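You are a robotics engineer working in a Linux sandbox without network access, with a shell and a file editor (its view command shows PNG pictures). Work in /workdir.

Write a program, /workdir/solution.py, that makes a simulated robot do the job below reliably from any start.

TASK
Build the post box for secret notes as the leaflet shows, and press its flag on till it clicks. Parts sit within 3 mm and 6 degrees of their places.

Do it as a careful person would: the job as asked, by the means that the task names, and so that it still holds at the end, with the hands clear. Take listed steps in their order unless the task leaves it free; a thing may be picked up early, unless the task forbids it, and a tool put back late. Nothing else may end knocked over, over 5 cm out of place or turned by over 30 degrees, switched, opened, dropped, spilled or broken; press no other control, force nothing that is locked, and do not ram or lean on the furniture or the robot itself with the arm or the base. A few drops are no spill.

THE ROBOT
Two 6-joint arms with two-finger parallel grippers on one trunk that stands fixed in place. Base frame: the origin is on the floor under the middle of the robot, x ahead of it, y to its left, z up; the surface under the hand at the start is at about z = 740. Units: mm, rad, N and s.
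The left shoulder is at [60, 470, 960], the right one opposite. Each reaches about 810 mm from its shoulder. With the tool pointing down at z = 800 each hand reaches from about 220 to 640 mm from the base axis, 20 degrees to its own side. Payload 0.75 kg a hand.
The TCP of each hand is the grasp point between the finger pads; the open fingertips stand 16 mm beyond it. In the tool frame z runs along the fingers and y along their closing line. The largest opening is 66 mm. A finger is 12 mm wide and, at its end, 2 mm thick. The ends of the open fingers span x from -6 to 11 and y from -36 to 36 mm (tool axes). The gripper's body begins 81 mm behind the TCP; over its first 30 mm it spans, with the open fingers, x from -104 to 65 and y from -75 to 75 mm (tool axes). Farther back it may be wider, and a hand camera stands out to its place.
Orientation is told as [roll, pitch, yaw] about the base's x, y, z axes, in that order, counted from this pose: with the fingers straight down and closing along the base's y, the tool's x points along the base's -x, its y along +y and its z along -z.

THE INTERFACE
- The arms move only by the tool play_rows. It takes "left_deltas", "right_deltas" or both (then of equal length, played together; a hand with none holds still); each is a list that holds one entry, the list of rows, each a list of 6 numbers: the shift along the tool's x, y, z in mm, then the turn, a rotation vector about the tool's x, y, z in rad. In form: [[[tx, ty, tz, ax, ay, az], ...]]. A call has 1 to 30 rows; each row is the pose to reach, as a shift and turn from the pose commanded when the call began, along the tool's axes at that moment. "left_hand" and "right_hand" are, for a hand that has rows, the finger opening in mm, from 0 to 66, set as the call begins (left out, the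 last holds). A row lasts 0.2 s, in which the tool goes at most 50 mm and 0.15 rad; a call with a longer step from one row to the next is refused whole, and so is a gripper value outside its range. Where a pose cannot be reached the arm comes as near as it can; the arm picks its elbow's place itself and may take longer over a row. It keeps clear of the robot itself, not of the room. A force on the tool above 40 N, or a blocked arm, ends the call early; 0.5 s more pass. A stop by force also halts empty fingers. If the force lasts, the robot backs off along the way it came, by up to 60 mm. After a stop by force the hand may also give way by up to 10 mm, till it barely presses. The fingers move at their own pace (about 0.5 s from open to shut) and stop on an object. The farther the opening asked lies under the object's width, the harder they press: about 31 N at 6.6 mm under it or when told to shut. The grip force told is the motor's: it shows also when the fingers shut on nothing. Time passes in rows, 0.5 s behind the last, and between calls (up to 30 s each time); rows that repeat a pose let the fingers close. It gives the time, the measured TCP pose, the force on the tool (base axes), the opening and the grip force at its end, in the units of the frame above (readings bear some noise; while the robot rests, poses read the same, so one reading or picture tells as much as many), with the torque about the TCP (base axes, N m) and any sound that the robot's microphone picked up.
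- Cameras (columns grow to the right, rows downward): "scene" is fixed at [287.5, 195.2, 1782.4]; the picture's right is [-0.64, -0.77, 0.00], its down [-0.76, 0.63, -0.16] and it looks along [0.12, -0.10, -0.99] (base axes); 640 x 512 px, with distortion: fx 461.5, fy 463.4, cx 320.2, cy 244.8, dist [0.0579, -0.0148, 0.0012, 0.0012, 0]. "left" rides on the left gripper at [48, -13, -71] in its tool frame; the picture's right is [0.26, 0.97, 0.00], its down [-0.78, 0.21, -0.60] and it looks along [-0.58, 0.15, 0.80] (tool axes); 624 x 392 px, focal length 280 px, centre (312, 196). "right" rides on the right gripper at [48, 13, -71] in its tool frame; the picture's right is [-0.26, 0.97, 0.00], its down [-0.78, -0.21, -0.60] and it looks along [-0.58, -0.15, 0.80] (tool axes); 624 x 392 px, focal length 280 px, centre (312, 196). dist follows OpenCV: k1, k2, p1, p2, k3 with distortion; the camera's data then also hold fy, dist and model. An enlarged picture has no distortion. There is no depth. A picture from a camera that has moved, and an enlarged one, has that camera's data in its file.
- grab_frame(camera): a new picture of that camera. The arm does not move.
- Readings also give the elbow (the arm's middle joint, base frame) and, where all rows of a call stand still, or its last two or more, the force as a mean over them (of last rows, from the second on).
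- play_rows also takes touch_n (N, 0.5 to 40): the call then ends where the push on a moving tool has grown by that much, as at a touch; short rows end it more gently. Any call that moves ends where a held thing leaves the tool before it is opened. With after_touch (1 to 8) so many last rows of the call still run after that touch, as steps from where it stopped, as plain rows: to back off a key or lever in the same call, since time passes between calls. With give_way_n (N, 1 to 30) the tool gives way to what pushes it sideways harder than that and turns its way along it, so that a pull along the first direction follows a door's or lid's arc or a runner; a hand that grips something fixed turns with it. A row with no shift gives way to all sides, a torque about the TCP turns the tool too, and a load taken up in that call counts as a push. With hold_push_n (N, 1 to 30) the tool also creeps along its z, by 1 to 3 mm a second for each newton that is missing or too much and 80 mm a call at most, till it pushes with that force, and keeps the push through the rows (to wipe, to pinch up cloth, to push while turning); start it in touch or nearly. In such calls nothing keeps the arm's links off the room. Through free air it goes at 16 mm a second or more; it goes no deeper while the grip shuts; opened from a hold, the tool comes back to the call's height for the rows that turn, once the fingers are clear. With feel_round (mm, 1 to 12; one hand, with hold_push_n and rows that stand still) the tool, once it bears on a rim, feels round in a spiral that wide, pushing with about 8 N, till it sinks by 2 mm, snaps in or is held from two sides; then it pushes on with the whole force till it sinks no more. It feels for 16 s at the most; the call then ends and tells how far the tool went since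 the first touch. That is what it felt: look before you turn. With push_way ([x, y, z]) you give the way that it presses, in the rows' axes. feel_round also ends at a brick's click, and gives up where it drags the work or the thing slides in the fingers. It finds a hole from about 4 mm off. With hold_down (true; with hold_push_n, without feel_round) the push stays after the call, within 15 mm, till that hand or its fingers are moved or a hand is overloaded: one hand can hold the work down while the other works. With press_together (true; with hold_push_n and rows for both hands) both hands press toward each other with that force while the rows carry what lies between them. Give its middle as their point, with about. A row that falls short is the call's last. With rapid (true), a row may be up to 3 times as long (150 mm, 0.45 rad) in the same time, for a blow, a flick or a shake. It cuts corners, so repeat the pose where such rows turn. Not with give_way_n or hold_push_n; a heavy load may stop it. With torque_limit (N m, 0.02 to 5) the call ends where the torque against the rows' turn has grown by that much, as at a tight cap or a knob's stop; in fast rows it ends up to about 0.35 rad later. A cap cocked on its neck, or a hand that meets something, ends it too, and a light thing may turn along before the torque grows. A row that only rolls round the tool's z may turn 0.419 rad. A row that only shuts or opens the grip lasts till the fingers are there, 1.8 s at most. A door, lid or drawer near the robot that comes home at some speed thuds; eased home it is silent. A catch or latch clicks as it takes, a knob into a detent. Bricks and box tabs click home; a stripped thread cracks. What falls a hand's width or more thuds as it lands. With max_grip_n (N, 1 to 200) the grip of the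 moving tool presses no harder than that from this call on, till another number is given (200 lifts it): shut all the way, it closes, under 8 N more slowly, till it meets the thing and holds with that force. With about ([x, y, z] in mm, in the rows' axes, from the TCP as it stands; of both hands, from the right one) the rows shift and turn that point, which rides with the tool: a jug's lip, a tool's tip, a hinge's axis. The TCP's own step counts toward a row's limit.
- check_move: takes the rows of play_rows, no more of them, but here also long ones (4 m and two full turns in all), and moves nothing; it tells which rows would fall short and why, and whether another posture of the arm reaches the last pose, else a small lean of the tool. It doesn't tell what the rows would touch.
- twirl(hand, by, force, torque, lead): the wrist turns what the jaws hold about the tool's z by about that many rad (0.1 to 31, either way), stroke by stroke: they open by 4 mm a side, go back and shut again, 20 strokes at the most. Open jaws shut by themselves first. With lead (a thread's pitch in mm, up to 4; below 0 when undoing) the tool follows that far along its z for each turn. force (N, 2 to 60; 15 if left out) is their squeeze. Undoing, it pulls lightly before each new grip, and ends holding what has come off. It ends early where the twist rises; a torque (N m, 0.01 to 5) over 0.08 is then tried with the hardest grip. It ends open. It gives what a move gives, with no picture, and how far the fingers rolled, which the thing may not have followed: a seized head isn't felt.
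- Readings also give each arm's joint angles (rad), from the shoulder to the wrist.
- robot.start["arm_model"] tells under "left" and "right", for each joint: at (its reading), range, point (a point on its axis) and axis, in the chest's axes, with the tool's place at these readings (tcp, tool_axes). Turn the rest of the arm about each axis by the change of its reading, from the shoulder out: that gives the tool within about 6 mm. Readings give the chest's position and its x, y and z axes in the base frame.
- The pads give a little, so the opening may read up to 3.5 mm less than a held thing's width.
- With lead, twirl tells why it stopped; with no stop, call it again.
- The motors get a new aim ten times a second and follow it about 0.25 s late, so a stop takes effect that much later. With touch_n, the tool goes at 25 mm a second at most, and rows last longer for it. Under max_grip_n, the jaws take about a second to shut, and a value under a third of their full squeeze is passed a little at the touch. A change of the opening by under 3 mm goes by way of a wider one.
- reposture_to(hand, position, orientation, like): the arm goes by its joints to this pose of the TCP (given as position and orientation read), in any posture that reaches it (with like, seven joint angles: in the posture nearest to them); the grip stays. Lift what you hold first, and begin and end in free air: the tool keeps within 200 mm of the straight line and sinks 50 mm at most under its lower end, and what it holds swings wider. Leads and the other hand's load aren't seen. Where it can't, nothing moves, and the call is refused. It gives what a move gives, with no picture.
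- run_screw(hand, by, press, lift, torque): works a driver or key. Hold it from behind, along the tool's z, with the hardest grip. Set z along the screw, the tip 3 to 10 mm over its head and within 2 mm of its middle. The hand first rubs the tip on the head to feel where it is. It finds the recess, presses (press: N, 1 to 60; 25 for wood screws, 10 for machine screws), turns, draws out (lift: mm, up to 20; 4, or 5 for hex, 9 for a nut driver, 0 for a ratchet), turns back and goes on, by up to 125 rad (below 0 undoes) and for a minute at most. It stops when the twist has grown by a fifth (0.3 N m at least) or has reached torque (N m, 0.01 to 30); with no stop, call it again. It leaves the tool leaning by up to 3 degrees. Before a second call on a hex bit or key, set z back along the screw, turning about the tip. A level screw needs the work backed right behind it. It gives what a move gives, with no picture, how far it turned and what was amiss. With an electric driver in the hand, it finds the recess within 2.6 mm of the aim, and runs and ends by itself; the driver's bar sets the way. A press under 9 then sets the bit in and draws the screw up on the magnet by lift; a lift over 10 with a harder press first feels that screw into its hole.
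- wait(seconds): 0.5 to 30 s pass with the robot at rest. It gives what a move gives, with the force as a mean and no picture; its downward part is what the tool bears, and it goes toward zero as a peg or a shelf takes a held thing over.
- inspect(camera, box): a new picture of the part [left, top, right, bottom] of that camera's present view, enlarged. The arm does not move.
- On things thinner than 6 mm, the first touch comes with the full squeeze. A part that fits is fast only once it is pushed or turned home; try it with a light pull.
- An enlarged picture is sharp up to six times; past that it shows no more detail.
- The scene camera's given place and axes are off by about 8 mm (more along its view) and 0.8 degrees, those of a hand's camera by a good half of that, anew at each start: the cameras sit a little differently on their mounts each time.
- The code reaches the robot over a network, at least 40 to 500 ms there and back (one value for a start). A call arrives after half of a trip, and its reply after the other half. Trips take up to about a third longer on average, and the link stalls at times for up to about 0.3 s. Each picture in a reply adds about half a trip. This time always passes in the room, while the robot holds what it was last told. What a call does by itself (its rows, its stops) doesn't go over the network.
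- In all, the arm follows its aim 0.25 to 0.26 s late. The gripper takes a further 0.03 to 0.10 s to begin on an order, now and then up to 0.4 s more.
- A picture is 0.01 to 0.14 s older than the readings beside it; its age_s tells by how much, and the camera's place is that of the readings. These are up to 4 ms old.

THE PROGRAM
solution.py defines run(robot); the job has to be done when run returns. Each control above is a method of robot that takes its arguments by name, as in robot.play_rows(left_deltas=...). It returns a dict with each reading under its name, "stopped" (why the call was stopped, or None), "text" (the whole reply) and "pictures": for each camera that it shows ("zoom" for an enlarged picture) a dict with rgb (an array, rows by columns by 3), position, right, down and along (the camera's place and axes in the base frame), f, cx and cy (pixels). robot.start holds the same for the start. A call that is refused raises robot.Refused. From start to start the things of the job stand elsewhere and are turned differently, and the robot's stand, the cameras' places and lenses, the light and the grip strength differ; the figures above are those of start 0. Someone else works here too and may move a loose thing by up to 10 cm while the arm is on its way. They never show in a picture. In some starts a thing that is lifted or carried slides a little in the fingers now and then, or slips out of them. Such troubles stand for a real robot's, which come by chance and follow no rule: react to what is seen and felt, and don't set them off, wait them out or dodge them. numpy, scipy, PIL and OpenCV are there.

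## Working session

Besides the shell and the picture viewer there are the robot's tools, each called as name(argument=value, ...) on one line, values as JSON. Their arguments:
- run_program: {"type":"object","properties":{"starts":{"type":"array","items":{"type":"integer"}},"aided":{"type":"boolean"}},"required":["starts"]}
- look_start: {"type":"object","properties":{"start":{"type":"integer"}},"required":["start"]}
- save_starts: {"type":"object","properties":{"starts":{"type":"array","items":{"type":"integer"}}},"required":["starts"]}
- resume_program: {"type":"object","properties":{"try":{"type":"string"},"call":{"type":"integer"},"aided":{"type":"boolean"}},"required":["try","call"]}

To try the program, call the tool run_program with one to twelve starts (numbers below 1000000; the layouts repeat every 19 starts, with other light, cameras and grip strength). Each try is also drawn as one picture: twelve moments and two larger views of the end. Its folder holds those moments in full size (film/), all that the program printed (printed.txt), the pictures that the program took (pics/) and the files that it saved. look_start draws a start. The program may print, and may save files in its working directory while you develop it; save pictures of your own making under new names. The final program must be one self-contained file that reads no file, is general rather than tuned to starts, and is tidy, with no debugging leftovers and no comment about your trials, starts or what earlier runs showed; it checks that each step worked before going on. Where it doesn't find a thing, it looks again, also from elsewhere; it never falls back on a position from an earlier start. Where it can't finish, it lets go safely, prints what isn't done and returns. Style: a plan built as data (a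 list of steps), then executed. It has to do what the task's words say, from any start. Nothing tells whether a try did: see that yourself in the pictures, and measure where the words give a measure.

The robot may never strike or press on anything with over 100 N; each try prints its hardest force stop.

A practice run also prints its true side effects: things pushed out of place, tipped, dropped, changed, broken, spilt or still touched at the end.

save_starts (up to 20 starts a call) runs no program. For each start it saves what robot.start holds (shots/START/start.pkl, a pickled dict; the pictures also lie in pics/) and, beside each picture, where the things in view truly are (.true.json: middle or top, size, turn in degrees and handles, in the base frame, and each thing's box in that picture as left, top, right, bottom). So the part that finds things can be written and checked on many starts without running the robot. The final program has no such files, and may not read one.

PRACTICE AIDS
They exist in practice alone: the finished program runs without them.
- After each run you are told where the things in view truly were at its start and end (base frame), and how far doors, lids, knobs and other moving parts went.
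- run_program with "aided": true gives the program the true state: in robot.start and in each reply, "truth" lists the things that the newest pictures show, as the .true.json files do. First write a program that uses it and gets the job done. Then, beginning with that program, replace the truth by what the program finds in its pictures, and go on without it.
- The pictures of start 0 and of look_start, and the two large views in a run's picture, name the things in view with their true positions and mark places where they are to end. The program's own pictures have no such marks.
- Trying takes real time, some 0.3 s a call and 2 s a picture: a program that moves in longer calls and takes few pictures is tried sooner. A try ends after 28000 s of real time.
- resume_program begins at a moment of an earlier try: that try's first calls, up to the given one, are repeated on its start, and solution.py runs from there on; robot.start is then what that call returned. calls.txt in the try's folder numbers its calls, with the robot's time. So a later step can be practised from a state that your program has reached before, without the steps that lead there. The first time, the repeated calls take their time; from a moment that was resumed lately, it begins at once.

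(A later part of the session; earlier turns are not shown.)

```bash
cd /workdir; sed -n 1900,2170p solution.py
```

```text
        toward = middle - watcher.shoulder
        radial, own = math.atan2(toward[1], toward[0]), yaw_of(arm.tool @ pose(rotation=DOWNWARD))
        ranked = []
        for azimuth, elevation, distance in grid(radial + np.linspace(-1.5, 1.5, 17), (0.3, 0.45, 0.6, 0.75, 0.9),
                                                 (230, 270, 320)):
            frame = watcher.viewpoint(middle, distance, azimuth, elevation)
            if watcher.reaches(frame, 5):
                eye, hidden = (frame @ watcher.mount)[:3, 3], np.zeros(len(mouth), bool)
                for body in self.besides(arm.load) + hands[:1]:
                    hidden |= body.hides(mouth, eye, -0.5)
                if kind in WALLS:
                    angle = abs(abs(wrap(azimuth - yaw_of(target) + QUARTER, np.pi)) - 0.4)
                else:
                    angle = 0.4 * abs(math.cos(azimuth - own))
                ranked.append((3 * hidden.mean() + distance / 300 + angle + 0.1 * abs(azimuth - radial)
                               + 2 * abs(elevation - {"roof": 0.3, "flag": 0.45}.get(kind, 0.7)), frame))
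        for _, frame in sorted(ranked, key=lambda entry: entry[0] + self.whim()):
            if clearance(frame, OPEN, self.besides() + hands) > 25:
                self.travel(watcher, frame, opening=OPEN)
                watcher.seen_mount = watcher.mount
                return
        raise Trouble("no place to watch from")

    def resting(self, shift):
        """The prior of the base: it lies on the table, about where it was."""
        return Prior(self.base, (shift, shift, 1.5), (0.008, 0.008, 0.03), frame=upright(*place_of(self.base.frame)))

    def gauge(self, arm, search=5.0):
        """Measures the held part, which may have slipped in the fingers, and the box together, from both hands."""
        part, watcher, box = arm.load, arm.partner, self.box
        points = np.vstack([body.corners for body in (part, *box)])
        views = [arm.picture(points, 5 + search), watcher.picture(points, 5 + search)]
        camera, others = views[1].camera, [*self.things, arm.body(), watcher.body()]
        camera.frame = watcher.tool @ watcher.seen_mount
        before = Poses(camera, part, *box)
        priors = [self.resting(3 + search), Prior(camera, 4, 0.008), *seat_priors(box[1:])]
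        for reach in (search, 18, 30):
            before.restore()
            fit = Fit(views, box, priors, others, (7, 4), [box], reach)
            if fit.support() > 0.6:
                break
        aligned = Prior(camera, fit.uncertainty(camera)[:3].max(), 0.001)

        def held():
            if part.kind == "flag":
                part.frame = pennant_facing(views[0], part, 30)
            return Prior(part, (2, 1, 2), WOBBLE.get(part.kind, (0.012, 0.08, 0.012)), pivot=arm.grasp.pinch)

        def merit(fit):
            return min(fit.support([part]), fit.support([part], views[1]) + 0.1)

        def tried(frame, bonus=0.0):
            camera.frame, part.frame = aligned.frame, frame
            return merit(Fit(views, [part], [held(), aligned], others, (8, 5, 3, 2))) + bonus, Poses(camera, part)

        guesses = list(slipped_frames(views, arm, others))
        results = [tried(part.frame, 0.03), *map(tried, guesses)]
        max(results, key=lambda result: result[0])[1].restore()
        for body in box:
            body.frame = camera.frame @ inv(aligned.frame) @ body.frame
        fit = Fit(views, [part, *box], [*priors, held()], others, (5, 3, 2))
        if min(merit(fit), fit.support(box)) <= 0.35 - 0.02 * self.setbacks:
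            before.restore()
            raise Trouble(f"can't make out the {part.kind} at the box")
        watcher.seen_mount, arm.grip = inv(watcher.tool) @ camera.frame, inv(arm.tool) @ part.frame

    def offset(self, part, seat):
        """How far a part is from its seat, in the seat's axes."""
        return difference(inv(self.target(part.kind, seat)) @ part.frame, np.eye(4))

    def over(self, arm, seat, height):
        """The tool frame that holds the part this high over its seat."""
        return self.target(arm.load.kind, seat) @ pose((0, 0, height)) @ inv(arm.grip)

    def height(self, part, seat):
        """How far the highest corner of a part's foot is above its seat."""
        foot = np.c_[rectangle(*FOOT[part.kind]), np.zeros(4)]
        return apply(inv(self.target(part.kind, seat)) @ part.frame, foot)[:, 2].max()

    def descend(self, arm, seat, height, step=0.35):
        arm.sink(self.over(arm, seat, height), arm.grip[:3, 3], step)

    def enter(self, arm, seat):
        """Lines the held part up on a slow way down and tries it lightly in its seat; tells whether it went in."""
        part, depth = arm.load, DEPTH[arm.load.kind]
        if not arm.trim.any() or np.abs(arm.trim).max() > 0.02 or tilt_of(part.frame) > 0.03:
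            arm.move(self.over(arm, seat, depth + HOVER), 6)
            arm.settle(self.over(arm, seat, depth + HOVER), 2.0, arm.grip[:3, 3])
        arm.plumb(-6, 1.0)
        for height in (12, 9):
            self.descend(arm, seat, depth + height)
        self.gauge(arm)
        for height in (6, 3.5, 1.5, -1.5, -4.5):
            if self.offset(part, seat)[2] > depth + height:
                self.descend(arm, seat, depth + height)
        self.gauge(arm)
        return arm.clicked or (self.height(part, seat) < depth - 2 and norm(self.offset(part, seat)[:2]) < 4)

    def sway(self, arm, seat):
        """Sways a wall across its grooves, so that an edge that rides on a groove's lip drops in.
        Near the top it goes on down meanwhile."""
        for aside in (5, -7.5, 1.5):
            height = self.offset(arm.load, seat)[2]
            drop, width = (5, 1.0) if height > 50 else (0, 1.3)
            self.descend(arm, seat @ pose((aside * width, 0, 0)), height - drop, 0.6)

    def press_home(self, arm, seat):
        """Lowers a part that has entered, with more force only where it resists; tells whether it got home.
        The flag is home when it clicks."""
        part, clicks = arm.load, arm.load.kind == "flag"
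        for push in (5, 9, 15, 22, 28)[:4 + clicks]:
            if part.kind in WALLS and self.offset(part, seat)[2] > 8:
                self.sway(arm, seat)
            for _ in range(15):
                height = self.offset(part, seat)[2]
                if arm.clicked if clicks else height < -2.5 or (height < 1.5 and arm.force[2] > 3.5) \
                        or (height < 3 and arm.force[2] > 9 and part.kind != "roof"):
                    return True
                if arm.force[2] > push:
                    break
                if height > 10:
                    self.descend(arm, seat, max(height - 20, 6), 1.2)
                else:
                    self.descend(arm, seat, height - 3.5, 0.5)
            self.gauge(arm)
            if norm(self.offset(part, seat)[:2]) > 4 or tilt_of(part.frame) > 0.08:
                break
        return False

    def withdraw(self, arm, seat):
        """Draws the part back up over its seat, unless the box comes along; tells whether it came free."""
        part, depth = arm.load, DEPTH[arm.load.kind]
        if self.offset(part, seat)[2] < depth - 6:
            arm.move(shifted(arm.tool, UP * 12), 1)
            self.gauge(arm, 12)
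            lifted = self.base.position[2] - TABLE
            if lifted > 4:
                arm.plumb(-lifted - 2, 1)
                self.gauge(arm, 12)
                return False
        arm.plumb(depth + HOVER - self.offset(part, seat)[2], 2)
        return True

    def insert(self, arm, seat):
        part, top, free = arm.load, DEPTH[arm.load.kind] + HOVER, True
        self.park(arm.partner)
        self.travel(arm, self.over(arm, seat, top))
        self.watch(arm, seat)
        self.gauge(arm, 12)
        for _ in range(15):
            if not all(arm.reaches(self.over(arm, seat, height), -4) for height in (0, top - HOVER / 2)):
                raise Trouble(f"the {part.kind} has turned in the fingers")
            if (not free or self.enter(arm, seat)) and self.press_home(arm, seat):
                return
            free = self.withdraw(arm, seat)
        raise Trouble(f"the {part.kind} won't go in")

    def seated(self, part, views):
        """Whether two views show a part in its seat. If they don't, the part is noted where they show it."""
        box, others = self.box, [*self.things, *(arm.body() for arm in self.arms)]
        rest, middle = [body for body in box if body is not part], pose(part.shape.middle)
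        priors = [self.resting(10), Prior(views[1].camera, 4, 0.008), *seat_priors(rest[1:])]

        def fitted(prior, *search):
            fit = Fit(views, box, [*priors, prior], others, *search)
            error = difference(inv(self.base.frame @ part.seat @ middle) @ part.frame @ middle, np.eye(4))
            return fit.support([part]), (np.abs(error) < (2.5, 2.5, 2.0, 0.03, 0.03, 0.08)).all(), Poses(*box)

        in_seat, stays, poses = fitted(*seat_priors([part]), (7, 5, 3, 2), [box], 10)
        free, near, _ = fitted(Prior(part, 4, 0.06, self.base, part.seat), (9, 7, 5, 3, 2), [rest, [part]], 8)
        if (near and free > 0.45) or (stays and in_seat > max(free - (0.12 if part.kind in WALLS else 0.03), 0.6)):
            poses.restore()
            return True
        return False

    def examine(self, arm, part):
        """Makes sure that a part sits in its seat: at a glance from both hands, or else from two clear sides."""
        watcher, points, before = arm.partner, np.vstack([body.corners for body in self.box]), Poses(*self.box)
        views = [arm.picture(points, 12), watcher.picture(points, 12)]
        views[1].camera.frame = watcher.tool @ watcher.seen_mount
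        part.home = self.seated(part, views) or arm.clicked
        if not part.home:
            before.restore()
            part.home = self.seated(part, self.two_views(part, self.besides(part), points, 12))
        if not part.home:
            part.seat = inv(self.base.frame) @ part.frame
            raise Trouble(f"the {part.kind} doesn't sit right")

    def build_in(self, kind, count):
        """Sees to it that so many parts of a kind are in the box."""
        while sum(part.kind == kind and part.home for part in self.box) < count:
            _, arm, part, grasp, seat = self.make_room(kind)
            if not arm.load:
                self.pick(arm, part, grasp)
            self.insert(arm, seat)
            part.holder, part.seat, part.frame = self.base, seat, self.target(kind, seat)
            self.let_go(arm)
            self.examine(arm, part)

    # when things go wrong

    def back_off(self):
        """Takes the hands out of the work; a held part comes along."""
        for arm in self.arms:
            if arm.load:
                arm.move(shifted(arm.tool, UP * max(TABLE + 125 - arm.load.position[2], 5)), 4)
            elif arm.grasp:
                self.let_go(arm)

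    def recover(self):
        self.back_off()
        self.survey()
        self.stand_up()

    def hands_clear(self):
        self.back_off()
        for arm in self.arms:
            self.park(arm)

    def lay_down(self, kept=None):
        """Puts down what the hands hold, but for a part of the kept kind."""
        for arm in self.arms:
            if arm.load and arm.load.kind != kept:
                self.put_down(arm)


# ---------------------------------------------------------------- the plan

PLAN = [
    ("find the parts", Job.find_parts, ()),
    ("calibrate the arms on the base", Job.tune_arms, ()),
    ("stand the first post in the base", Job.build_in, ("post", 1)),
    ("stand the second post in the base", Job.build_in, ("post", 2)),
    ("stand the third post in the base", Job.build_in, ("post", 3)),
    ("stand the fourth post in the base", Job.build_in, ("post", 4)),
    ("slide the yellow wall in at the back", Job.build_in, ("yellow wall", 1)),
    ("slide the first blue wall in at a side", Job.build_in, ("blue wall", 1)),
    ("slide the second blue wall in at the other side", Job.build_in, ("blue wall", 2)),
    ("slide the slotted wall in at the front", Job.build_in, ("red wall", 1)),
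    ("put the roof on", Job.build_in, ("roof", 1)),
    ("press the flag on till it clicks", Job.build_in, ("flag", 1)),
    ("take the hands away", Job.hands_clear, ()),
]
GIVING_UP = [Job.back_off, Job.lay_down, Job.hands_clear]
ATTEMPTS = 8


def carry_out(job, troubles, title, action, arguments):
    """Does a step; after trouble it looks at the table anew and tries again. Tells whether the step got done."""
    for job.setbacks in range(ATTEMPTS):
        try:
            if job.setbacks:
                job.recover()
            action(job, *arguments)
            return True
        except troubles as trouble:
            print(f"{title}: {trouble}")
    return False


def run(robot):
    job, troubles = Job(robot), (Trouble, robot.Refused)
    for number, step in enumerate(PLAN):
        if not carry_out(job, troubles, *step):
            for action in GIVING_UP:
                with contextlib.suppress(*troubles):
                    action(job)
            print("Not done:", "; ".join(title for title, _, _ in PLAN[number:]))
            return
    print("The post box is built.")
```

```bash
cd /workdir; md5sum solution.py; cp solution.py dev/final_045.py
```

```text
efb68bbf07353b0a5d161d96dbc30c80  solution.py
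```

run_program(starts=[181,182,183,184,185,186,187,188,189,190,191,192])

```text
start 181: the program ran to its end; ended at 1478 s after 543 calls; force stops 0; side effects: none; picture: runs/045_start181/film.png
truly, at the start (base frame, mm): post box base middle [561.0, 122.0, 750.0], turned -174.0 degrees; grooved post middle [317.0, 290.0, 785.0], turned -60.0 degrees; grooved post middle [381.0, 311.0, 785.0], turned 10.0 degrees; grooved post middle [303.0, 175.0, 785.0], turned -87.0 degrees; grooved post middle [439.0, 310.0, 785.0], turned 174.0 degrees; slotted wall middle [378.0, -55.0, 783.0], turned -90.0 degrees; plywood wall middle [454.0, -55.0, 783.0], turned -90.0 degrees; plywood wall middle [416.0, -55.0, 783.0], turned -90.0 degrees; plywood wall middle [492.0, -55.0, 783.0], turned -90.0 degrees; post box roof middle [578.0, 356.0, 765.0], turned 13.0 degrees; flag middle [421.0, 69.0, 769.0], turned -49.0 degrees; stick-on wax seal middle [462.0, 555.0, 787.0], turned -90.0 degrees; note bundle middle [445.0, -295.0, 748.0], turned -6.0 degrees; seal holder middle [493.0, 555.0, 762.0], turned -90.0 degrees; creased sheet right corner middle [392.0, 663.0, 751.0], turned to -16.0 degrees (shut -180.0, open 0.0); pink mailer left inner wall middle [413.0, -404.0, 741.0], turned to 0.0 degrees (shut 90.0, open 0.0)
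truly, at the end (base frame, mm): post box base middle [347.0, 89.0, 750.0], turned 155.0 degrees; grooved post middle [291.0, 68.0, 791.0], turned -25.0 degrees; grooved post middle [368.0, 33.0, 791.0], turned 65.0 degrees; grooved post middle [327.0, 144.0, 791.0], turned -115.0 degrees; grooved post middle [403.0, 109.0, 791.0], turned 155.0 degrees; plywood wall middle [329.0, 51.0, 797.0], turned 155.0 degrees; plywood wall middle [309.0, 106.0, 797.0], turned -115.0 degrees; post box roof middle [347.0, 88.0, 855.0], turned -114.0 degrees; flag middle [344.0, 80.0, 902.0], turned 155.0 degrees; pink mailer left front ear middle [330.0, -472.0, 741.0], turned to -0.0 degrees (shut 90.0, open 0.0); pink mailer left outer wall middle [413.0, -465.0, 741.0], turned to -0.0 degrees (shut 90.0, open 0.0); pink mailer front wall middle [329.0, -580.0, 741.0], turned to 0.0 degrees (shut 90.0, open 0.0); stick-on wax seal middle [462.0, 555.0, 787.0], turned -90.0 degrees; pink mailer left wall top middle [413.0, -435.0, 741.0], turned to 0.0 degrees (shut 90.0, open 0.0); pink mailer left inner wall middle [413.0, -404.0, 741.0], turned to 0.0 degrees (shut 90.0, open 0.0); pink mailer middle [413.0, -580.0, 741.0], turned -90.0 degrees
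truly, parts that move: creased sheet right corner turns from -180 (shut) to 0 (open) degrees: -16 at the start, -16 to -16 on the way, -16 at the end; pink mailer left inner wall turns from 90 (shut) to 0 (open) degrees: 0 at the start, 0 to 0 on the way, 0 at the end; creased sheet front flap turns from 180 (shut) to 0 (open) degrees: 17.9 at the start, 17.9 to 17.9 on the way, 17.9 at the end; pink mailer left front ear turns from 90 (shut) to 0 (open) degrees: -0 at the start, -0 to -0 on the way, -0 at the end; pink mailer front wall turns from 90 (shut) to 0 (open) degrees: 0 at the start, 0 to 0 on the way, 0 at the end; pink mailer left outer wall turns from 90 (shut) to 0 (open) degrees: -0 at the start, -0 to -0 on the way, -0 at the end; pink mailer left wall top turns from 90 (shut) to 0 (open) degrees: 0 at the start, 0 to 0 on the way, 0 at the end; pink mailer left back ear turns from 90 (shut) to 0 (open) degrees: 0 at the start, 0 to 0 on the way, 0 at the end
The post box is built.

start 182: the program ran to its end; ended at 1171 s after 457 calls; force stops 1, the hardest at 47 N; side effects: none; picture: runs/045_start182/film.png
truly, at the start (base frame, mm): post box base middle [345.0, -34.0, 750.0], turned -2.0 degrees; grooved post middle [378.0, 74.0, 785.0], turned -107.0 degrees; grooved post middle [323.0, 142.0, 785.0], turned -20.0 degrees; grooved post middle [436.0, -39.0, 785.0], turned -94.0 degrees; grooved post middle [336.0, 93.0, 785.0], turned -148.0 degrees; slotted wall middle [378.0, -255.0, 783.0], turned -90.0 degrees; plywood wall middle [454.0, -255.0, 783.0], turned -90.0 degrees; plywood wall middle [416.0, -255.0, 783.0], turned -90.0 degrees; plywood wall middle [492.0, -255.0, 783.0], turned -90.0 degrees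; post box roof middle [541.0, 74.0, 765.0], turned 94.0 degrees; flag middle [308.0, -229.0, 769.0], turned 112.0 degrees; note bundle middle [445.0, -495.0, 748.0], turned -6.0 degrees
truly, at the end (base frame, mm): post box base middle [344.0, -35.0, 750.0], turned -2.0 degrees; grooved post middle [388.0, 5.0, 791.0], turned 178.0 degrees; grooved post middle [304.0, 9.0, 791.0], turned -92.0 degrees; grooved post middle [384.0, -79.0, 791.0], turned 88.0 degrees; grooved post middle [300.0, -75.0, 791.0], turned -2.0 degrees; slotted wall middle [386.0, -37.0, 797.0], turned 88.0 degrees; plywood wall middle [302.0, -33.0, 797.0], turned 88.0 degrees; plywood wall middle [345.0, 7.0, 797.0], turned -2.0 degrees; post box roof middle [345.0, -36.0, 855.0], turned 87.0 degrees; flag middle [336.0, -35.0, 902.0], turned 87.0 degrees; creased sheet right corner middle [392.0, 463.0, 751.0], turned to -16.0 degrees (shut -180.0, open 0.0); stick-on wax seal middle [462.0, 355.0, 787.0], turned -90.0 degrees; creased sheet front flap middle [409.0, 580.0, 750.0], turned to 17.9 degrees (shut 180.0, open 0.0); note bundle middle [445.0, -495.0, 748.0], turned -6.0 degrees; pink mailer left inner wall middle [413.0, -604.0, 741.0], turned to 0.0 degrees (shut 90.0, open 0.0); pink mailer left wall top middle [413.0, -635.0, 741.0], turned to 0.0 degrees (shut 90.0, open 0.0)
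truly, parts that move: creased sheet right corner turns from -180 (shut) to 0 (open) degrees: -16 at the start, -16 to -16 on the way, -16 at the end; creased sheet front flap turns from 180 (shut) to 0 (open) degrees: 17.9 at the start, 17.9 to 17.9 on the way, 17.9 at the end; pink mailer left inner wall turns from 90 (shut) to 0 (open) degrees: 0 at the start, 0 to 0 on the way, 0 at the end; pink mailer left wall top turns from 90 (shut) to 0 (open) degrees: 0 at the start, 0 to 0 on the way, 0 at the end; pink mailer left front ear turns from 90 (shut) to 0 (open) degrees: -0 at the start, -0 to -0 on the way, -0 at the end; pink mailer left outer wall turns from 90 (shut) to 0 (open) degrees: -0 at the start, -0 to -0 on the way, -0 at the end
slide the second blue wall in at the other side: stopped in row 6 (left hand): the force on the tool passed its limit at 47 N (the readings are from after the stop) (hand on the other arm); the commanded pose is now the measured one
The post box is built.

start 183: the program ran to its end; ended at 1170 s after 473 calls; force stops 0; side effects: none; picture: runs/045_start183/film.png
truly, at the start (base frame, mm): post box base middle [369.0, -94.0, 750.0], turned -124.0 degrees; grooved post middle [334.0, 29.0, 785.0], turned -100.0 degrees; grooved post middle [350.0, 160.0, 785.0], turned -5.0 degrees; grooved post middle [405.0, 60.0, 785.0], turned -85.0 degrees; grooved post middle [337.0, 110.0, 785.0], turned -174.0 degrees; slotted wall middle [378.0, -255.0, 783.0], turned -90.0 degrees; plywood wall middle [454.0, -255.0, 783.0], turned -90.0 degrees; plywood wall middle [416.0, -255.0, 783.0], turned -90.0 degrees; plywood wall middle [492.0, -255.0, 783.0], turned -90.0 degrees; post box roof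 middle [617.0, 146.0, 765.0], turned -81.0 degrees; flag middle [526.0, 39.0, 769.0], turned -19.0 degrees; stick-on wax seal middle [462.0, 355.0, 787.0], turned -90.0 degrees; seal holder middle [493.0, 355.0, 762.0], turned -90.0 degrees; creased sheet right corner middle [392.0, 463.0, 751.0], turned to -16.0 degrees (shut -180.0, open 0.0)
truly, at the end (base frame, mm): post box base middle [331.0, 7.0, 750.0], turned -170.0 degrees; grooved post middle [380.0, -27.0, 791.0], turned 100.0 degrees; grooved post middle [297.0, -42.0, 791.0], turned 10.0 degrees; grooved post middle [282.0, 41.0, 791.0], turned -80.0 degrees; grooved post middle [365.0, 56.0, 791.0], turned -169.0 degrees; slotted wall middle [373.0, 14.0, 797.0], turned 100.0 degrees; plywood wall middle [339.0, -34.0, 797.0], turned 10.0 degrees; post box roof middle [332.0, 6.0, 855.0], turned -80.0 degrees; flag middle [324.0, 5.0, 902.0], turned 102.0 degrees; creased sheet right corner middle [392.0, 463.0, 751.0], turned to -16.0 degrees (shut -180.0, open 0.0); note bundle middle [445.0, -495.0, 748.0], turned -6.0 degrees; stick-on wax seal middle [462.0, 355.0, 787.0], turned -90.0 degrees; creased sheet front flap middle [409.0, 580.0, 750.0], turned to 17.9 degrees (shut 180.0, open 0.0); pink mailer left inner wall middle [413.0, -604.0, 741.0], turned to 0.0 degrees (shut 90.0, open 0.0); pink mailer left wall top middle [413.0, -635.0, 741.0], turned to 0.0 degrees (shut 90.0, open 0.0); pink mailer left front ear middle [330.0, -672.0, 741.0], turned to -0.0 degrees (shut 90.0, open 0.0)
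truly, parts that move: creased sheet right corner turns from -180 (shut) to 0 (open) degrees: -16 at the start, -16 to -16 on the way, -16 at the end; creased sheet front flap turns from 180 (shut) to 0 (open) degrees: 17.9 at the start, 17.9 to 17.9 on the way, 17.9 at the end; pink mailer left inner wall turns from 90 (shut) to 0 (open) degrees: 0 at the start, 0 to 0 on the way, 0 at the end; pink mailer left wall top turns from 90 (shut) to 0 (open) degrees: 0 at the start, 0 to 0 on the way, 0 at the end; pink mailer left front ear turns from 90 (shut) to 0 (open) degrees: -0 at the start, -0 to -0 on the way, -0 at the end; pink mailer left outer wall turns from 90 (shut) to 0 (open) degrees: -0 at the start, -0 to -0 on the way, -0 at the end
The post box is built.

start 184: the program ran to its end; ended at 654 s after 225 calls; force stops 0; side effects: none; picture: runs/045_start184/film.png
truly, at the start (base frame, mm): post box base middle [493.0, -125.0, 750.0], turned 91.0 degrees; grooved post middle [326.0, 72.0, 785.0], turned -72.0 degrees; grooved post middle [290.0, 9.0, 785.0], turned -21.0 degrees; grooved post middle [562.0, 30.0, 785.0], turned -119.0 degrees; grooved post middle [438.0, 155.0, 785.0], turned -162.0 degrees; slotted wall middle [378.0, -255.0, 783.0], turned -90.0 degrees; plywood wall middle [454.0, -255.0, 783.0], turned -90.0 degrees; plywood wall middle [416.0, -255.0, 783.0], turned -90.0 degrees; plywood wall middle [492.0, -255.0, 783.0], turned -90.0 degrees; post box roof middle [550.0, 133.0, 765.0], turned 86.0 degrees; flag middle [568.0, -289.0, 769.0], turned 145.0 degrees; note bundle middle [445.0, -495.0, 748.0], turned -6.0 degrees; stick-on wax seal middle [462.0, 355.0, 787.0], turned -90.0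 degrees; seal holder middle [493.0, 355.0, 762.0], turned -90.0 degrees
truly, at the end (base frame, mm): post box base middle [494.0, -126.0, 750.0], turned 91.0 degrees; grooved post middle [536.0, -167.0, 791.0], turned 91.0 degrees; grooved post middle [535.0, -83.0, 791.0], turned -179.0 degrees; grooved post middle [562.0, 30.0, 785.0], turned -119.0 degrees; grooved post middle [438.0, 155.0, 785.0], turned -162.0 degrees; slotted wall middle [378.0, -255.0, 783.0], turned -90.0 degrees; plywood wall middle [454.0, -255.0, 783.0], turned -90.0 degrees; plywood wall middle [416.0, -255.0, 783.0], turned -90.0 degrees; plywood wall middle [492.0, -255.0, 783.0], turned -90.0 degrees; post box roof middle [550.0, 133.0, 765.0], turned 86.0 degrees; flag middle [568.0, -289.0, 769.0], turned 145.0 degrees; creased sheet right corner middle [392.0, 463.0, 751.0], turned to -16.0 degrees (shut -180.0, open 0.0); note bundle middle [445.0, -495.0, 748.0], turned -6.0 degrees; stick-on wax seal middle [462.0, 355.0, 787.0], turned -90.0 degrees; creased sheet front flap middle [409.0, 580.0, 750.0], turned to 17.9 degrees (shut 180.0, open 0.0); pink mailer left inner wall middle [413.0, -604.0, 741.0], turned to 0.0 degrees (shut 90.0, open 0.0)
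truly, parts that move: creased sheet right corner turns from -180 (shut) to 0 (open) degrees: -16 at the start, -16 to -16 on the way, -16 at the end; creased sheet front flap turns from 180 (shut) to 0 (open) degrees: 17.9 at the start, 17.9 to 17.9 on the way, 17.9 at the end; pink mailer left inner wall turns from 90 (shut) to 0 (open) degrees: 0 at the start, 0 to 0 on the way, 0 at the end; pink mailer left wall top turns from 90 (shut) to 0 (open) degrees: 0 at the start, 0 to 0 on the way, 0 at the end; pink mailer left front ear turns from 90 (shut) to 0 (open) degrees: -0 at the start, -0 to -0 on the way, -0 at the end; pink mailer left outer wall turns from 90 (shut) to 0 (open) degrees: -0 at the start, -0 to -0 on the way, -0 at the end
stand the third post in the base: no way to bring the post to its seat
stand the third post in the base: no way to bring the post to its seat
stand the third post in the base: no way to bring the post to its seat
stand the third post in the base: no way to bring the post to its seat
stand the third post in the base: no way to bring the post to its seat
stand the third post in the base: no way to bring the post to its seat
stand the third post in the base: no way to bring the post to its seat
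stand the third post in the base: no way to bring the post to its seat
Not done: stand the third post in the base; stand the fourth post in the base; slide the yellow wall in at the back; slide the first blue wall in at a side; slide the second blue wall in at the other side; slide the slotted wall in at the front; put the roof on; press the flag on till it clicks; take the hands away

start 185: the program ran to its end; ended at 1350 s after 523 calls; force stops 0; side effects: none; picture: runs/045_start185/film.png
truly, at the start (base frame, mm): post box base middle [538.0, -39.0, 750.0], turned 147.0 degrees; grooved post middle [396.0, 64.0, 785.0], turned -122.0 degrees; grooved post middle [412.0, 126.0, 785.0], turned -3.0 degrees; grooved post middle [546.0, 102.0, 785.0], turned -113.0 degrees; grooved post middle [357.0, 99.0, 785.0], turned 179.0 degrees; slotted wall middle [428.0, -205.0, 783.0], turned -90.0 degrees; plywood wall middle [504.0, -205.0, 783.0], turned -90.0 degrees; plywood wall middle [466.0, -205.0, 783.0], turned -90.0 degrees; plywood wall middle [542.0, -205.0, 783.0], turned -90.0 degrees; post box roof middle [642.0, 224.0, 765.0], turned -116.0 degrees; flag middle [658.0, -210.0, 769.0], turned -143.0 degrees; note bundle middle [495.0, -445.0, 748.0], turned -6.0 degrees; pink mailer left inner wall middle [463.0, -554.0, 741.0], turned to 0.0 degrees (shut 90.0, open 0.0)
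truly, at the end (base frame, mm): post box base middle [364.0, 8.0, 750.0], turned 180.0 degrees; grooved post middle [406.0, -34.0, 791.0], turned 90.0 degrees; grooved post middle [322.0, -34.0, 791.0], turned 0.0 degrees; grooved post middle [322.0, 50.0, 791.0], turned -90.0 degrees; grooved post middle [406.0, 50.0, 791.0], turned 180.0 degrees; slotted wall middle [406.0, 8.0, 797.0], turned 90.0 degrees; plywood wall middle [364.0, 50.0, 797.0], turned 0.0 degrees; post box roof middle [365.0, 7.0, 855.0], turned 180.0 degrees; flag middle [356.0, 8.0, 902.0], turned 88.0 degrees; creased sheet right corner middle [442.0, 513.0, 751.0], turned to -16.0 degrees (shut -180.0, open 0.0); pink mailer left front ear middle [380.0, -622.0, 741.0], turned to -0.0 degrees (shut 90.0, open 0.0); stick-on wax seal middle [512.0, 405.0, 787.0], turned -90.0 degrees; pink mailer left inner wall middle [463.0, -554.0, 741.0], turned to 0.0 degrees (shut 90.0, open 0.0); note bundle middle [495.0, -445.0, 748.0], turned -6.0 degrees; pink mailer left wall top middle [463.0, -585.0, 741.0], turned to 0.0 degrees (shut 90.0, open 0.0); pink mailer left outer wall middle [463.0, -616.0, 741.0], turned to -0.0 degrees (shut 90.0, open 0.0)
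truly, parts that move: pink mailer left inner wall turns from 90 (shut) to 0 (open) degrees: 0 at the start, 0 to 0 on the way, 0 at the end; creased sheet right corner turns from -180 (shut) to 0 (open) degrees: -16 at the start, -16 to -16 on the way, -16 at the end; creased sheet front flap turns from 180 (shut) to 0 (open) degrees: 17.9 at the start, 17.9 to 17.9 on the way, 17.9 at the end; pink mailer left front ear turns from 90 (shut) to 0 (open) degrees: -0 at the start, -0 to -0 on the way, -0 at the end; pink mailer left wall top turns from 90 (shut) to 0 (open) degrees: 0 at the start, 0 to 0 on the way, 0 at the end; pink mailer left outer wall turns from 90 (shut) to 0 (open) degrees: -0 at the start, -0 to -0 on the way, -0 at the end; pink mailer left back ear turns from 90 (shut) to 0 (open) degrees: 0 at the start, 0 to 0 on the way, 0 at the end
The post box is built.

start 186: the program ran to its end; ended at 1431 s after 538 calls; force stops 0; side effects: none; picture: runs/045_start186/film.png
truly, at the start (base frame, mm): post box base middle [515.0, -101.0, 750.0], turned 69.0 degrees; grooved post middle [393.0, 16.0, 785.0], turned -112.0 degrees; grooved post middle [429.0, 60.0, 785.0], turned -18.0 degrees; grooved post middle [495.0, 69.0, 785.0], turned -91.0 degrees; grooved post middle [497.0, 153.0, 785.0], turned -178.0 degrees; slotted wall middle [428.0, -255.0, 783.0], turned -90.0 degrees; plywood wall middle [504.0, -255.0, 783.0], turned -90.0 degrees; plywood wall middle [466.0, -255.0, 783.0], turned -90.0 degrees; plywood wall middle [542.0, -255.0, 783.0], turned -90.0 degrees; post box roof middle [601.0, 104.0, 765.0], turned 67.0 degrees; flag middle [636.0, -194.0, 769.0], turned 36.0 degrees; note bundle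 middle [495.0, -495.0, 748.0], turned -6.0 degrees; stick-on wax seal middle [512.0, 355.0, 787.0], turned -90.0 degrees; pink mailer left inner wall middle [463.0, -604.0, 741.0], turned to 0.0 degrees (shut 90.0, open 0.0); seal holder middle [543.0, 355.0, 762.0], turned -90.0 degrees; pink mailer left wall top middle [463.0, -635.0, 741.0], turned to 0.0 degrees (shut 90.0, open 0.0)
truly, at the end (base frame, mm): post box base middle [369.0, -3.0, 750.0], turned 91.0 degrees; grooved post middle [410.0, 40.0, 791.0], turned -179.0 degrees; grooved post middle [412.0, -44.0, 791.0], turned 91.0 degrees; grooved post middle [326.0, 38.0, 791.0], turned -89.0 degrees; grooved post middle [328.0, -46.0, 791.0], turned 2.0 degrees; slotted wall middle [368.0, 39.0, 797.0], turned -178.0 degrees; plywood wall middle [411.0, -1.0, 797.0], turned 91.0 degrees; plywood wall middle [327.0, -3.0, 797.0], turned 91.0 degrees; post box roof middle [369.0, -3.0, 855.0], turned 2.0 degrees; flag middle [369.0, -11.0, 902.0], turned -179.0 degrees; creased sheet right corner middle [442.0, 463.0, 751.0], turned to -16.0 degrees (shut -180.0, open 0.0); creased sheet front flap middle [459.0, 580.0, 750.0], turned to 17.9 degrees (shut 180.0, open 0.0); stick-on wax seal middle [512.0, 355.0, 787.0], turned -90.0 degrees; note bundle middle [495.0, -495.0, 748.0], turned -6.0 degrees; pink mailer left inner wall middle [463.0, -604.0, 741.0], turned to 0.0 degrees (shut 90.0, open 0.0); pink mailer left front ear middle [380.0, -672.0, 741.0], turned to -0.0 degrees (shut 90.0, open 0.0)
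truly, parts that move: pink mailer left inner wall turns from 90 (shut) to 0 (open) degrees: 0 at the start, 0 to 0 on the way, 0 at the end; pink mailer left wall top turns from 90 (shut) to 0 (open) degrees: 0 at the start, 0 to 0 on the way, 0 at the end; creased sheet right corner turns from -180 (shut) to 0 (open) degrees: -16 at the start, -16 to -16 on the way, -16 at the end; creased sheet front flap turns from 180 (shut) to 0 (open) degrees: 17.9 at the start, 17.9 to 17.9 on the way, 17.9 at the end; pink mailer left front ear turns from 90 (shut) to 0 (open) degrees: -0 at the start, -0 to -0 on the way, -0 at the end; pink mailer left outer wall turns from 90 (shut) to 0 (open) degrees: -0 at the start, -0 to -0 on the way, -0 at the end
The post box is built.

start 187: the program ran to its end; ended at 1299 s after 545 calls; force stops 0; side effects: none; picture: runs/045_start187/film.png
truly, at the start (base frame, mm): post box base middle [425.0, 33.0, 750.0], turned -23.0 degrees; grooved post middle [285.0, 88.0, 785.0], turned -51.0 degrees; grooved post middle [480.0, 182.0, 785.0], turned 24.0 degrees; grooved post middle [373.0, 184.0, 785.0], turned -55.0 degrees; grooved post middle [499.0, 235.0, 785.0], turned -162.0 degrees; slotted wall middle [378.0, -155.0, 783.0], turned -90.0 degrees; plywood wall middle [454.0, -155.0, 783.0], turned -90.0 degrees; plywood wall middle [416.0, -155.0, 783.0], turned -90.0 degrees; plywood wall middle [492.0, -155.0, 783.0], turned -90.0 degrees; post box roof middle [594.0, 249.0, 765.0], turned 4.0 degrees; flag middle [572.0, 120.0, 769.0], turned 38.0 degrees; stick-on wax seal middle [462.0, 455.0, 787.0], turned -90.0 degrees; seal holder middle [493.0, 455.0, 762.0], turned -90.0 degrees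; note bundle middle [445.0, -395.0, 748.0], turned -6.0 degrees
truly, at the end (base frame, mm): post box base middle [325.0, -32.0, 750.0], turned -1.0 degrees; grooved post middle [366.0, -75.0, 791.0], turned 89.0 degrees; grooved post middle [367.0, 9.0, 791.0], turned 179.0 degrees; grooved post middle [282.0, -73.0, 791.0], turned -1.0 degrees; grooved post middle [283.0, 11.0, 791.0], turned -90.0 degrees; plywood wall middle [325.0, -74.0, 797.0], turned -1.0 degrees; post box roof middle [325.0, -32.0, 855.0], turned -90.0 degrees; flag middle [317.0, -32.0, 902.0], turned 89.0 degrees; stick-on wax seal middle [462.0, 455.0, 787.0], turned -90.0 degrees; pink mailer left front ear middle [330.0, -572.0, 741.0], turned to -0.0 degrees (shut 90.0, open 0.0); pink mailer left inner wall middle [413.0, -504.0, 741.0], turned to 0.0 degrees (shut 90.0, open 0.0); creased sheet right corner middle [392.0, 563.0, 751.0], turned to -16.0 degrees (shut -180.0, open 0.0); pink mailer left wall top middle [413.0, -535.0, 741.0], turned to 0.0 degrees (shut 90.0, open 0.0); pink mailer left outer wall middle [413.0, -565.0, 741.0], turned to -0.0 degrees (shut 90.0, open 0.0); note bundle middle [445.0, -395.0, 748.0], turned -6.0 degrees; seal holder middle [493.0, 455.0, 762.0], turned -90.0 degrees
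truly, parts that move: creased sheet right corner turns from -180 (shut) to 0 (open) degrees: -16 at the start, -16 to -16 on the way, -16 at the end; creased sheet front flap turns from 180 (shut) to 0 (open) degrees: 17.9 at the start, 17.9 to 17.9 on the way, 17.9 at the end; pink mailer left front ear turns from 90 (shut) to 0 (open) degrees: -0 at the start, -0 to -0 on the way, -0 at the end; pink mailer left inner wall turns from 90 (shut) to 0 (open) degrees: 0 at the start, 0 to 0 on the way, 0 at the end; pink mailer left wall top turns from 90 (shut) to 0 (open) degrees: 0 at the start, 0 to 0 on the way, 0 at the end; pink mailer left outer wall turns from 90 (shut) to 0 (open) degrees: -0 at the start, -0 to -0 on the way, -0 at the end
The post box is built.

start 188: the program ran to its end; ended at 1192 s after 483 calls; force stops 0; side effects: none; picture: runs/045_start188/film.png
truly, at the start (base frame, mm): post box base middle [533.0, -7.0, 750.0], turned 18.0 degrees; grooved post middle [294.0, 157.0, 785.0], turned -54.0 degrees; grooved post middle [351.0, 156.0, 785.0], turned 2.0 degrees; grooved post middle [487.0, 110.0, 785.0], turned -99.0 degrees; grooved post middle [442.0, 254.0, 785.0], turned -148.0 degrees; slotted wall middle [378.0, -155.0, 783.0], turned -90.0 degrees; plywood wall middle [454.0, -155.0, 783.0], turned -90.0 degrees; plywood wall middle [416.0, -155.0, 783.0], turned -90.0 degrees; plywood wall middle [492.0, -155.0, 783.0], turned -90.0 degrees; post box roof middle [553.0, 218.0, 765.0], turned -160.0 degrees; flag middle [410.0, -54.0, 769.0], turned -73.0 degrees; stick-on wax seal middle [462.0, 455.0, 787.0], turned -90.0 degrees; seal holder middle [493.0, 455.0, 762.0], turned -90.0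 degrees; note bundle middle [445.0, -395.0, 748.0], turned -6.0 degrees; leaflet middle [777.0, 133.0, 873.0], turned -91.0 degrees
truly, at the end (base frame, mm): post box base middle [356.0, -8.0, 750.0], turned 16.0 degrees; grooved post middle [408.0, -37.0, 791.0], turned 106.0 degrees; grooved post middle [385.0, 44.0, 791.0], turned -164.0 degrees; grooved post middle [304.0, 21.0, 791.0], turned -74.0 degrees; slotted wall middle [396.0, 4.0, 797.0], turned 106.0 degrees; plywood wall middle [316.0, -20.0, 797.0], turned 106.0 degrees; plywood wall middle [344.0, 32.0, 797.0], turned 16.0 degrees; plywood wall middle [367.0, -49.0, 797.0], turned 16.0 degrees; post box roof middle [356.0, -8.0, 855.0], turned -74.0 degrees; flag middle [347.0, -10.0, 902.0], turned 106.0 degrees; stick-on wax seal middle [462.0, 455.0, 787.0], turned -90.0 degrees; creased sheet right corner middle [392.0, 563.0, 751.0], turned to -16.0 degrees (shut -180.0, open 0.0); pink mailer left front ear middle [330.0, -572.0, 741.0], turned to -0.0 degrees (shut 90.0, open 0.0); pink mailer left inner wall middle [413.0, -504.0, 741.0], turned to 0.0 degrees (shut 90.0, open 0.0); pink mailer left wall top middle [413.0, -535.0, 741.0], turned to 0.0 degrees (shut 90.0, open 0.0); note bundle middle [445.0, -395.0, 748.0], turned -6.0 degrees
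truly, parts that move: creased sheet right corner turns from -180 (shut) to 0 (open) degrees: -16 at the start, -16 to -16 on the way, -16 at the end; creased sheet front flap turns from 180 (shut) to 0 (open) degrees: 17.9 at the start, 17.9 to 17.9 on the way, 17.9 at the end; pink mailer left front ear turns from 90 (shut) to 0 (open) degrees: -0 at the start, -0 to -0 on the way, -0 at the end; pink mailer left inner wall turns from 90 (shut) to 0 (open) degrees: 0 at the start, 0 to 0 on the way, 0 at the end; pink mailer left wall top turns from 90 (shut) to 0 (open) degrees: 0 at the start, 0 to 0 on the way, 0 at the end; pink mailer left outer wall turns from 90 (shut) to 0 (open) degrees: -0 at the start, -0 to -0 on the way, -0 at the end; pink mailer left back ear turns from 90 (shut) to 0 (open) degrees: 0 at the start, 0 to 0 on the way, 0 at the end
The post box is built.

start 189: the program ran to its end; ended at 1304 s after 499 calls; force stops 0; side effects: none; picture: runs/045_start189/film.png
truly, at the start (base frame, mm): post box base middle [346.0, 95.0, 750.0], turned 22.0 degrees; grooved post middle [330.0, 208.0, 785.0], turned -107.0 degrees; grooved post middle [348.0, 338.0, 785.0], turned 23.0 degrees; grooved post middle [500.0, 205.0, 785.0], turned -74.0 degrees; grooved post middle [393.0, 336.0, 785.0], turned 163.0 degrees; slotted wall middle [328.0, -105.0, 783.0], turned -90.0 degrees; plywood wall middle [404.0, -105.0, 783.0], turned -90.0 degrees; plywood wall middle [366.0, -105.0, 783.0], turned -90.0 degrees; plywood wall middle [442.0, -105.0, 783.0], turned -90.0 degrees; post box roof middle [500.0, 326.0, 765.0], turned 115.0 degrees; flag middle [487.0, 127.0, 769.0], turned -91.0 degrees; stick-on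 wax seal middle [412.0, 505.0, 787.0], turned -90.0 degrees; seal holder middle [443.0, 505.0, 762.0], turned -90.0 degrees; creased sheet right corner middle [342.0, 613.0, 751.0], turned to -16.0 degrees (shut -180.0, open 0.0); creased sheet middle [435.0, 730.0, 740.0], turned -90.0 degrees; creased sheet hem middle [507.0, 730.0, 749.0], turned to 20.0 degrees (shut 180.0, open 0.0)
truly, at the end (base frame, mm): post box base middle [312.0, 22.0, 750.0], turned 2.0 degrees; grooved post middle [269.0, 64.0, 791.0], turned -88.0 degrees; grooved post middle [353.0, 66.0, 791.0], turned -178.0 degrees; grooved post middle [272.0, -21.0, 791.0], turned 2.0 degrees; grooved post middle [356.0, -19.0, 791.0], turned 92.0 degrees; slotted wall middle [311.0, 65.0, 797.0], turned -179.0 degrees; plywood wall middle [313.0, -20.0, 797.0], turned 2.0 degrees; plywood wall middle [354.0, 23.0, 797.0], turned -89.0 degrees; post box roof middle [312.0, 22.0, 855.0], turned 2.0 degrees; flag middle [312.0, 13.0, 902.0], turned -179.0 degrees; stick-on wax seal middle [412.0, 505.0, 787.0], turned -90.0 degrees; pink mailer left front ear middle [280.0, -522.0, 741.0], turned to -0.0 degrees (shut 90.0, open 0.0); pink mailer left wall top middle [363.0, -485.0, 741.0], turned to 0.0 degrees (shut 90.0, open 0.0); pink mailer left inner wall middle [363.0, -454.0, 741.0], turned to 0.0 degrees (shut 90.0, open 0.0); pink mailer left outer wall middle [363.0, -516.0, 741.0], turned to -0.0 degrees (shut 90.0, open 0.0); seal holder middle [443.0, 505.0, 762.0], turned -90.0 degrees
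truly, parts that move: creased sheet right corner turns from -180 (shut) to 0 (open) degrees: -16 at the start, -16 to -16 on the way, -16 at the end; creased sheet hem turns from 180 (shut) to 0 (open) degrees: 20 at the start, 20 to 20 on the way, 20 at the end; creased sheet front flap turns from 180 (shut) to 0 (open) degrees: 17.9 at the start, 17.9 to 17.9 on the way, 17.9 at the end; pink mailer left wall top turns from 90 (shut) to 0 (open) degrees: 0 at the start, 0 to 0 on the way, 0 at the end; pink mailer left inner wall turns from 90 (shut) to 0 (open) degrees: 0 at the start, 0 to 0 on the way, 0 at the end; pink mailer left outer wall turns from 90 (shut) to 0 (open) degrees: -0 at the start, -0 to -0 on the way, -0 at the end; pink mailer left front ear turns from 90 (shut) to 0 (open) degrees: -0 at the start, -0 to -0 on the way, -0 at the end; pink mailer left back ear turns from 90 (shut) to 0 (open) degrees: 0 at the start, 0 to 0 on the way, 0 at the end
The post box is built.

start 190: the program ran to its end; ended at 1394 s after 585 calls; force stops 0; side effects: none; picture: runs/045_start190/film.png
truly, at the start (base frame, mm): post box base middle [596.0, -65.0, 750.0], turned 128.0 degrees; grooved post middle [476.0, 108.0, 785.0], turned -99.0 degrees; grooved post middle [284.0, 183.0, 785.0], turned 5.0 degrees; grooved post middle [425.0, 137.0, 785.0], turned -102.0 degrees; grooved post middle [415.0, 178.0, 785.0], turned -176.0 degrees; slotted wall middle [378.0, -105.0, 783.0], turned -90.0 degrees; plywood wall middle [454.0, -105.0, 783.0], turned -90.0 degrees; plywood wall middle [416.0, -105.0, 783.0], turned -90.0 degrees; plywood wall middle [492.0, -105.0, 783.0], turned -90.0 degrees; post box roof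 middle [572.0, 269.0, 765.0], turned 126.0 degrees; flag middle [313.0, 0.0, 769.0], turned -39.0 degrees; note bundle middle [445.0, -345.0, 748.0], turned -6.0 degrees
truly, at the end (base frame, mm): post box base middle [342.0, 19.0, 750.0], turned 98.0 degrees; grooved post middle [378.0, 66.0, 791.0], turned -172.0 degrees; grooved post middle [295.0, 55.0, 791.0], turned -82.0 degrees; grooved post middle [390.0, -17.0, 791.0], turned 98.0 degrees; grooved post middle [306.0, -29.0, 791.0], turned 8.0 degrees; slotted wall middle [336.0, 61.0, 797.0], turned -172.0 degrees; plywood wall middle [348.0, -23.0, 797.0], turned 8.0 degrees; plywood wall middle [384.0, 24.0, 797.0], turned 98.0 degrees; plywood wall middle [301.0, 13.0, 797.0], turned -82.0 degrees; post box roof middle [343.0, 19.0, 855.0], turned 8.0 degrees; flag middle [344.0, 11.0, 902.0], turned -171.0 degrees; pink mailer left front ear middle [330.0, -522.0, 741.0], turned to -0.0 degrees (shut 90.0, open 0.0); stick-on wax seal middle [462.0, 505.0, 787.0], turned -90.0 degrees; pink mailer left inner wall middle [413.0, -454.0, 741.0], turned to 0.0 degrees (shut 90.0, open 0.0); pink mailer left wall top middle [413.0, -485.0, 741.0], turned to 0.0 degrees (shut 90.0, open 0.0); pink mailer left outer wall middle [413.0, -515.0, 741.0], turned to -0.0 degrees (shut 90.0, open 0.0)
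truly, parts that move: creased sheet right corner turns from -180 (shut) to 0 (open) degrees: -16 at the start, -16 to -16 on the way, -16 at the end; creased sheet front flap turns from 180 (shut) to 0 (open) degrees: 17.9 at the start, 17.9 to 17.9 on the way, 17.9 at the end; pink mailer left front ear turns from 90 (shut) to 0 (open) degrees: -0 at the start, -0 to -0 on the way, -0 at the end; pink mailer left wall top turns from 90 (shut) to 0 (open) degrees: 0 at the start, 0 to 0 on the way, 0 at the end; pink mailer left inner wall turns from 90 (shut) to 0 (open) degrees: 0 at the start, 0 to 0 on the way, 0 at the end; pink mailer left outer wall turns from 90 (shut) to 0 (open) degrees: -0 at the start, -0 to -0 on the way, -0 at the end; pink mailer front wall turns from 90 (shut) to 0 (open) degrees: 0 at the start, 0 to 0 on the way, 0 at the end
The post box is built.

start 191: the program ran to its end; ended at 1426 s after 493 calls; force stops 0; side effects: none; picture: runs/045_start191/film.png
truly, at the start (base frame, mm): post box base middle [418.0, -68.0, 750.0], turned 118.0 degrees; grooved post middle [306.0, 12.0, 785.0], turned -89.0 degrees; grooved post middle [332.0, 52.0, 785.0], turned -2.0 degrees; grooved post middle [412.0, 147.0, 785.0], turned -79.0 degrees; grooved post middle [479.0, 69.0, 785.0], turned -178.0 degrees; slotted wall middle [378.0, -205.0, 783.0], turned -90.0 degrees; plywood wall middle [454.0, -205.0, 783.0], turned -90.0 degrees; plywood wall middle [416.0, -205.0, 783.0], turned -90.0 degrees; plywood wall middle [492.0, -205.0, 783.0], turned -90.0 degrees; post box roof middle [546.0, 221.0, 765.0], turned -68.0 degrees; flag middle [619.0, 79.0, 769.0], turned -65.0 degrees; creased sheet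 front flap middle [409.0, 630.0, 750.0], turned to 17.9 degrees (shut 180.0, open 0.0); creased sheet left corner middle [392.0, 747.0, 751.0], turned to -16.0 degrees (shut -180.0, open 0.0); creased sheet middle [485.0, 630.0, 740.0], turned -90.0 degrees; creased sheet right corner middle [392.0, 513.0, 751.0], turned to -16.0 degrees (shut -180.0, open 0.0); creased sheet hem middle [557.0, 630.0, 749.0], turned to 20.0 degrees (shut 180.0, open 0.0)
truly, at the end (base frame, mm): post box base middle [335.0, -6.0, 750.0], turned 96.0 degrees; grooved post middle [381.0, -44.0, 791.0], turned 96.0 degrees; grooved post middle [373.0, 40.0, 791.0], turned -174.0 degrees; grooved post middle [298.0, -52.0, 791.0], turned 6.0 degrees; grooved post middle [289.0, 32.0, 791.0], turned -84.0 degrees; plywood wall middle [340.0, -48.0, 797.0], turned 6.0 degrees; post box roof middle [336.0, -7.0, 855.0], turned -174.0 degrees; flag middle [344.0, -6.0, 902.0], turned -82.0 degrees; creased sheet right corner middle [392.0, 513.0, 751.0], turned to -16.0 degrees (shut -180.0, open 0.0); stick-on wax seal middle [462.0, 405.0, 787.0], turned -90.0 degrees; note bundle middle [445.0, -445.0, 748.0], turned -6.0 degrees; pink mailer left inner wall middle [413.0, -554.0, 741.0], turned to 0.0 degrees (shut 90.0, open 0.0); pink mailer left front ear middle [330.0, -622.0, 741.0], turned to -0.0 degrees (shut 90.0, open 0.0); pink mailer left wall top middle [413.0, -585.0, 741.0], turned to 0.0 degrees (shut 90.0, open 0.0); seal holder middle [493.0, 405.0, 762.0], turned -90.0 degrees; pink mailer left outer wall middle [413.0, -616.0, 741.0], turned to -0.0 degrees (shut 90.0, open 0.0)
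truly, parts that move: creased sheet front flap turns from 180 (shut) to 0 (open) degrees: 17.9 at the start, 17.9 to 17.9 on the way, 17.9 at the end; creased sheet left corner turns from -180 (shut) to 0 (open) degrees: -16 at the start, -16 to -16 on the way, -16 at the end; creased sheet right corner turns from -180 (shut) to 0 (open) degrees: -16 at the start, -16 to -16 on the way, -16 at the end; creased sheet hem turns from 180 (shut) to 0 (open) degrees: 20 at the start, 20 to 20 on the way, 20 at the end; pink mailer left inner wall turns from 90 (shut) to 0 (open) degrees: 0 at the start, 0 to 0 on the way, 0 at the end; pink mailer left front ear turns from 90 (shut) to 0 (open) degrees: -0 at the start, -0 to -0 on the way, -0 at the end; pink mailer left wall top turns from 90 (shut) to 0 (open) degrees: 0 at the start, 0 to 0 on the way, 0 at the end; pink mailer left outer wall turns from 90 (shut) to 0 (open) degrees: -0 at the start, -0 to -0 on the way, -0 at the end
The post box is built.

start 192: the program ran to its end; ended at 2051 s after 833 calls; force stops 0; side effects: none; picture: runs/045_start192/film.png
truly, at the start (base frame, mm): post box base middle [462.0, -3.0, 750.0], turned 171.0 degrees; grooved post middle [332.0, 73.0, 785.0], turned -98.0 degrees; grooved post middle [290.0, 174.0, 785.0], turned 35.0 degrees; grooved post middle [355.0, 1.0, 785.0], turned -115.0 degrees; grooved post middle [393.0, 195.0, 785.0], turned 143.0 degrees; slotted wall middle [328.0, -205.0, 783.0], turned -90.0 degrees; plywood wall middle [404.0, -205.0, 783.0], turned -90.0 degrees; plywood wall middle [366.0, -205.0, 783.0], turned -90.0 degrees; plywood wall middle [442.0, -205.0, 783.0], turned -90.0 degrees; post box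 roof middle [555.0, 223.0, 765.0], turned 89.0 degrees; flag middle [580.0, 35.0, 769.0], turned -36.0 degrees; stick-on wax seal middle [412.0, 405.0, 787.0], turned -90.0 degrees; seal holder middle [443.0, 405.0, 762.0], turned -90.0 degrees; note bundle middle [395.0, -445.0, 748.0], turned -6.0 degrees
truly, at the end (base frame, mm): post box base middle [319.0, -61.0, 750.0], turned -178.0 degrees; grooved post middle [276.0, -20.0, 791.0], turned -88.0 degrees; grooved post middle [363.0, -102.0, 791.0], turned 92.0 degrees; grooved post middle [360.0, -18.0, 791.0], turned -178.0 degrees; grooved post middle [279.0, -105.0, 791.0], turned 2.0 degrees; plywood wall middle [320.0, -103.0, 797.0], turned 2.0 degrees; post box roof middle [318.0, -61.0, 855.0], turned 3.0 degrees; flag middle [310.0, -63.0, 902.0], turned 99.0 degrees; stick-on wax seal middle [412.0, 405.0, 787.0], turned -90.0 degrees; creased sheet right corner middle [342.0, 513.0, 751.0], turned to -16.0 degrees (shut -180.0, open 0.0); note bundle middle [395.0, -445.0, 748.0], turned -6.0 degrees; pink mailer left inner wall middle [363.0, -554.0, 741.0], turned to 0.0 degrees (shut 90.0, open 0.0); seal holder middle [443.0, 405.0, 762.0], turned -90.0 degrees; pink mailer left wall top middle [363.0, -585.0, 741.0], turned to 0.0 degrees (shut 90.0, open 0.0); pink mailer left front ear middle [280.0, -622.0, 741.0], turned to -0.0 degrees (shut 90.0, open 0.0); creased sheet front flap middle [359.0, 630.0, 750.0], turned to 17.9 degrees (shut 180.0, open 0.0)
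truly, parts that move: creased sheet right corner turns from -180 (shut) to 0 (open) degrees: -16 at the start, -16 to -16 on the way, -16 at the end; creased sheet front flap turns from 180 (shut) to 0 (open) degrees: 17.9 at the start, 17.9 to 17.9 on the way, 17.9 at the end; pink mailer left inner wall turns from 90 (shut) to 0 (open) degrees: 0 at the start, 0 to 0 on the way, 0 at the end; pink mailer left wall top turns from 90 (shut) to 0 (open) degrees: 0 at the start, 0 to 0 on the way, 0 at the end; pink mailer left outer wall turns from 90 (shut) to 0 (open) degrees: -0 at the start, -0 to -0 on the way, -0 at the end; pink mailer left back ear turns from 90 (shut) to 0 (open) degrees: 0 at the start, 0 to 0 on the way, 0 at the end; pink mailer left front ear turns from 90 (shut) to 0 (open) degrees: -0 at the start, -0 to -0 on the way, -0 at the end
press the flag on till it clicks: can't make out the flag at the box
press the flag on till it clicks: the flag has turned in the fingers
The post box is built.
```

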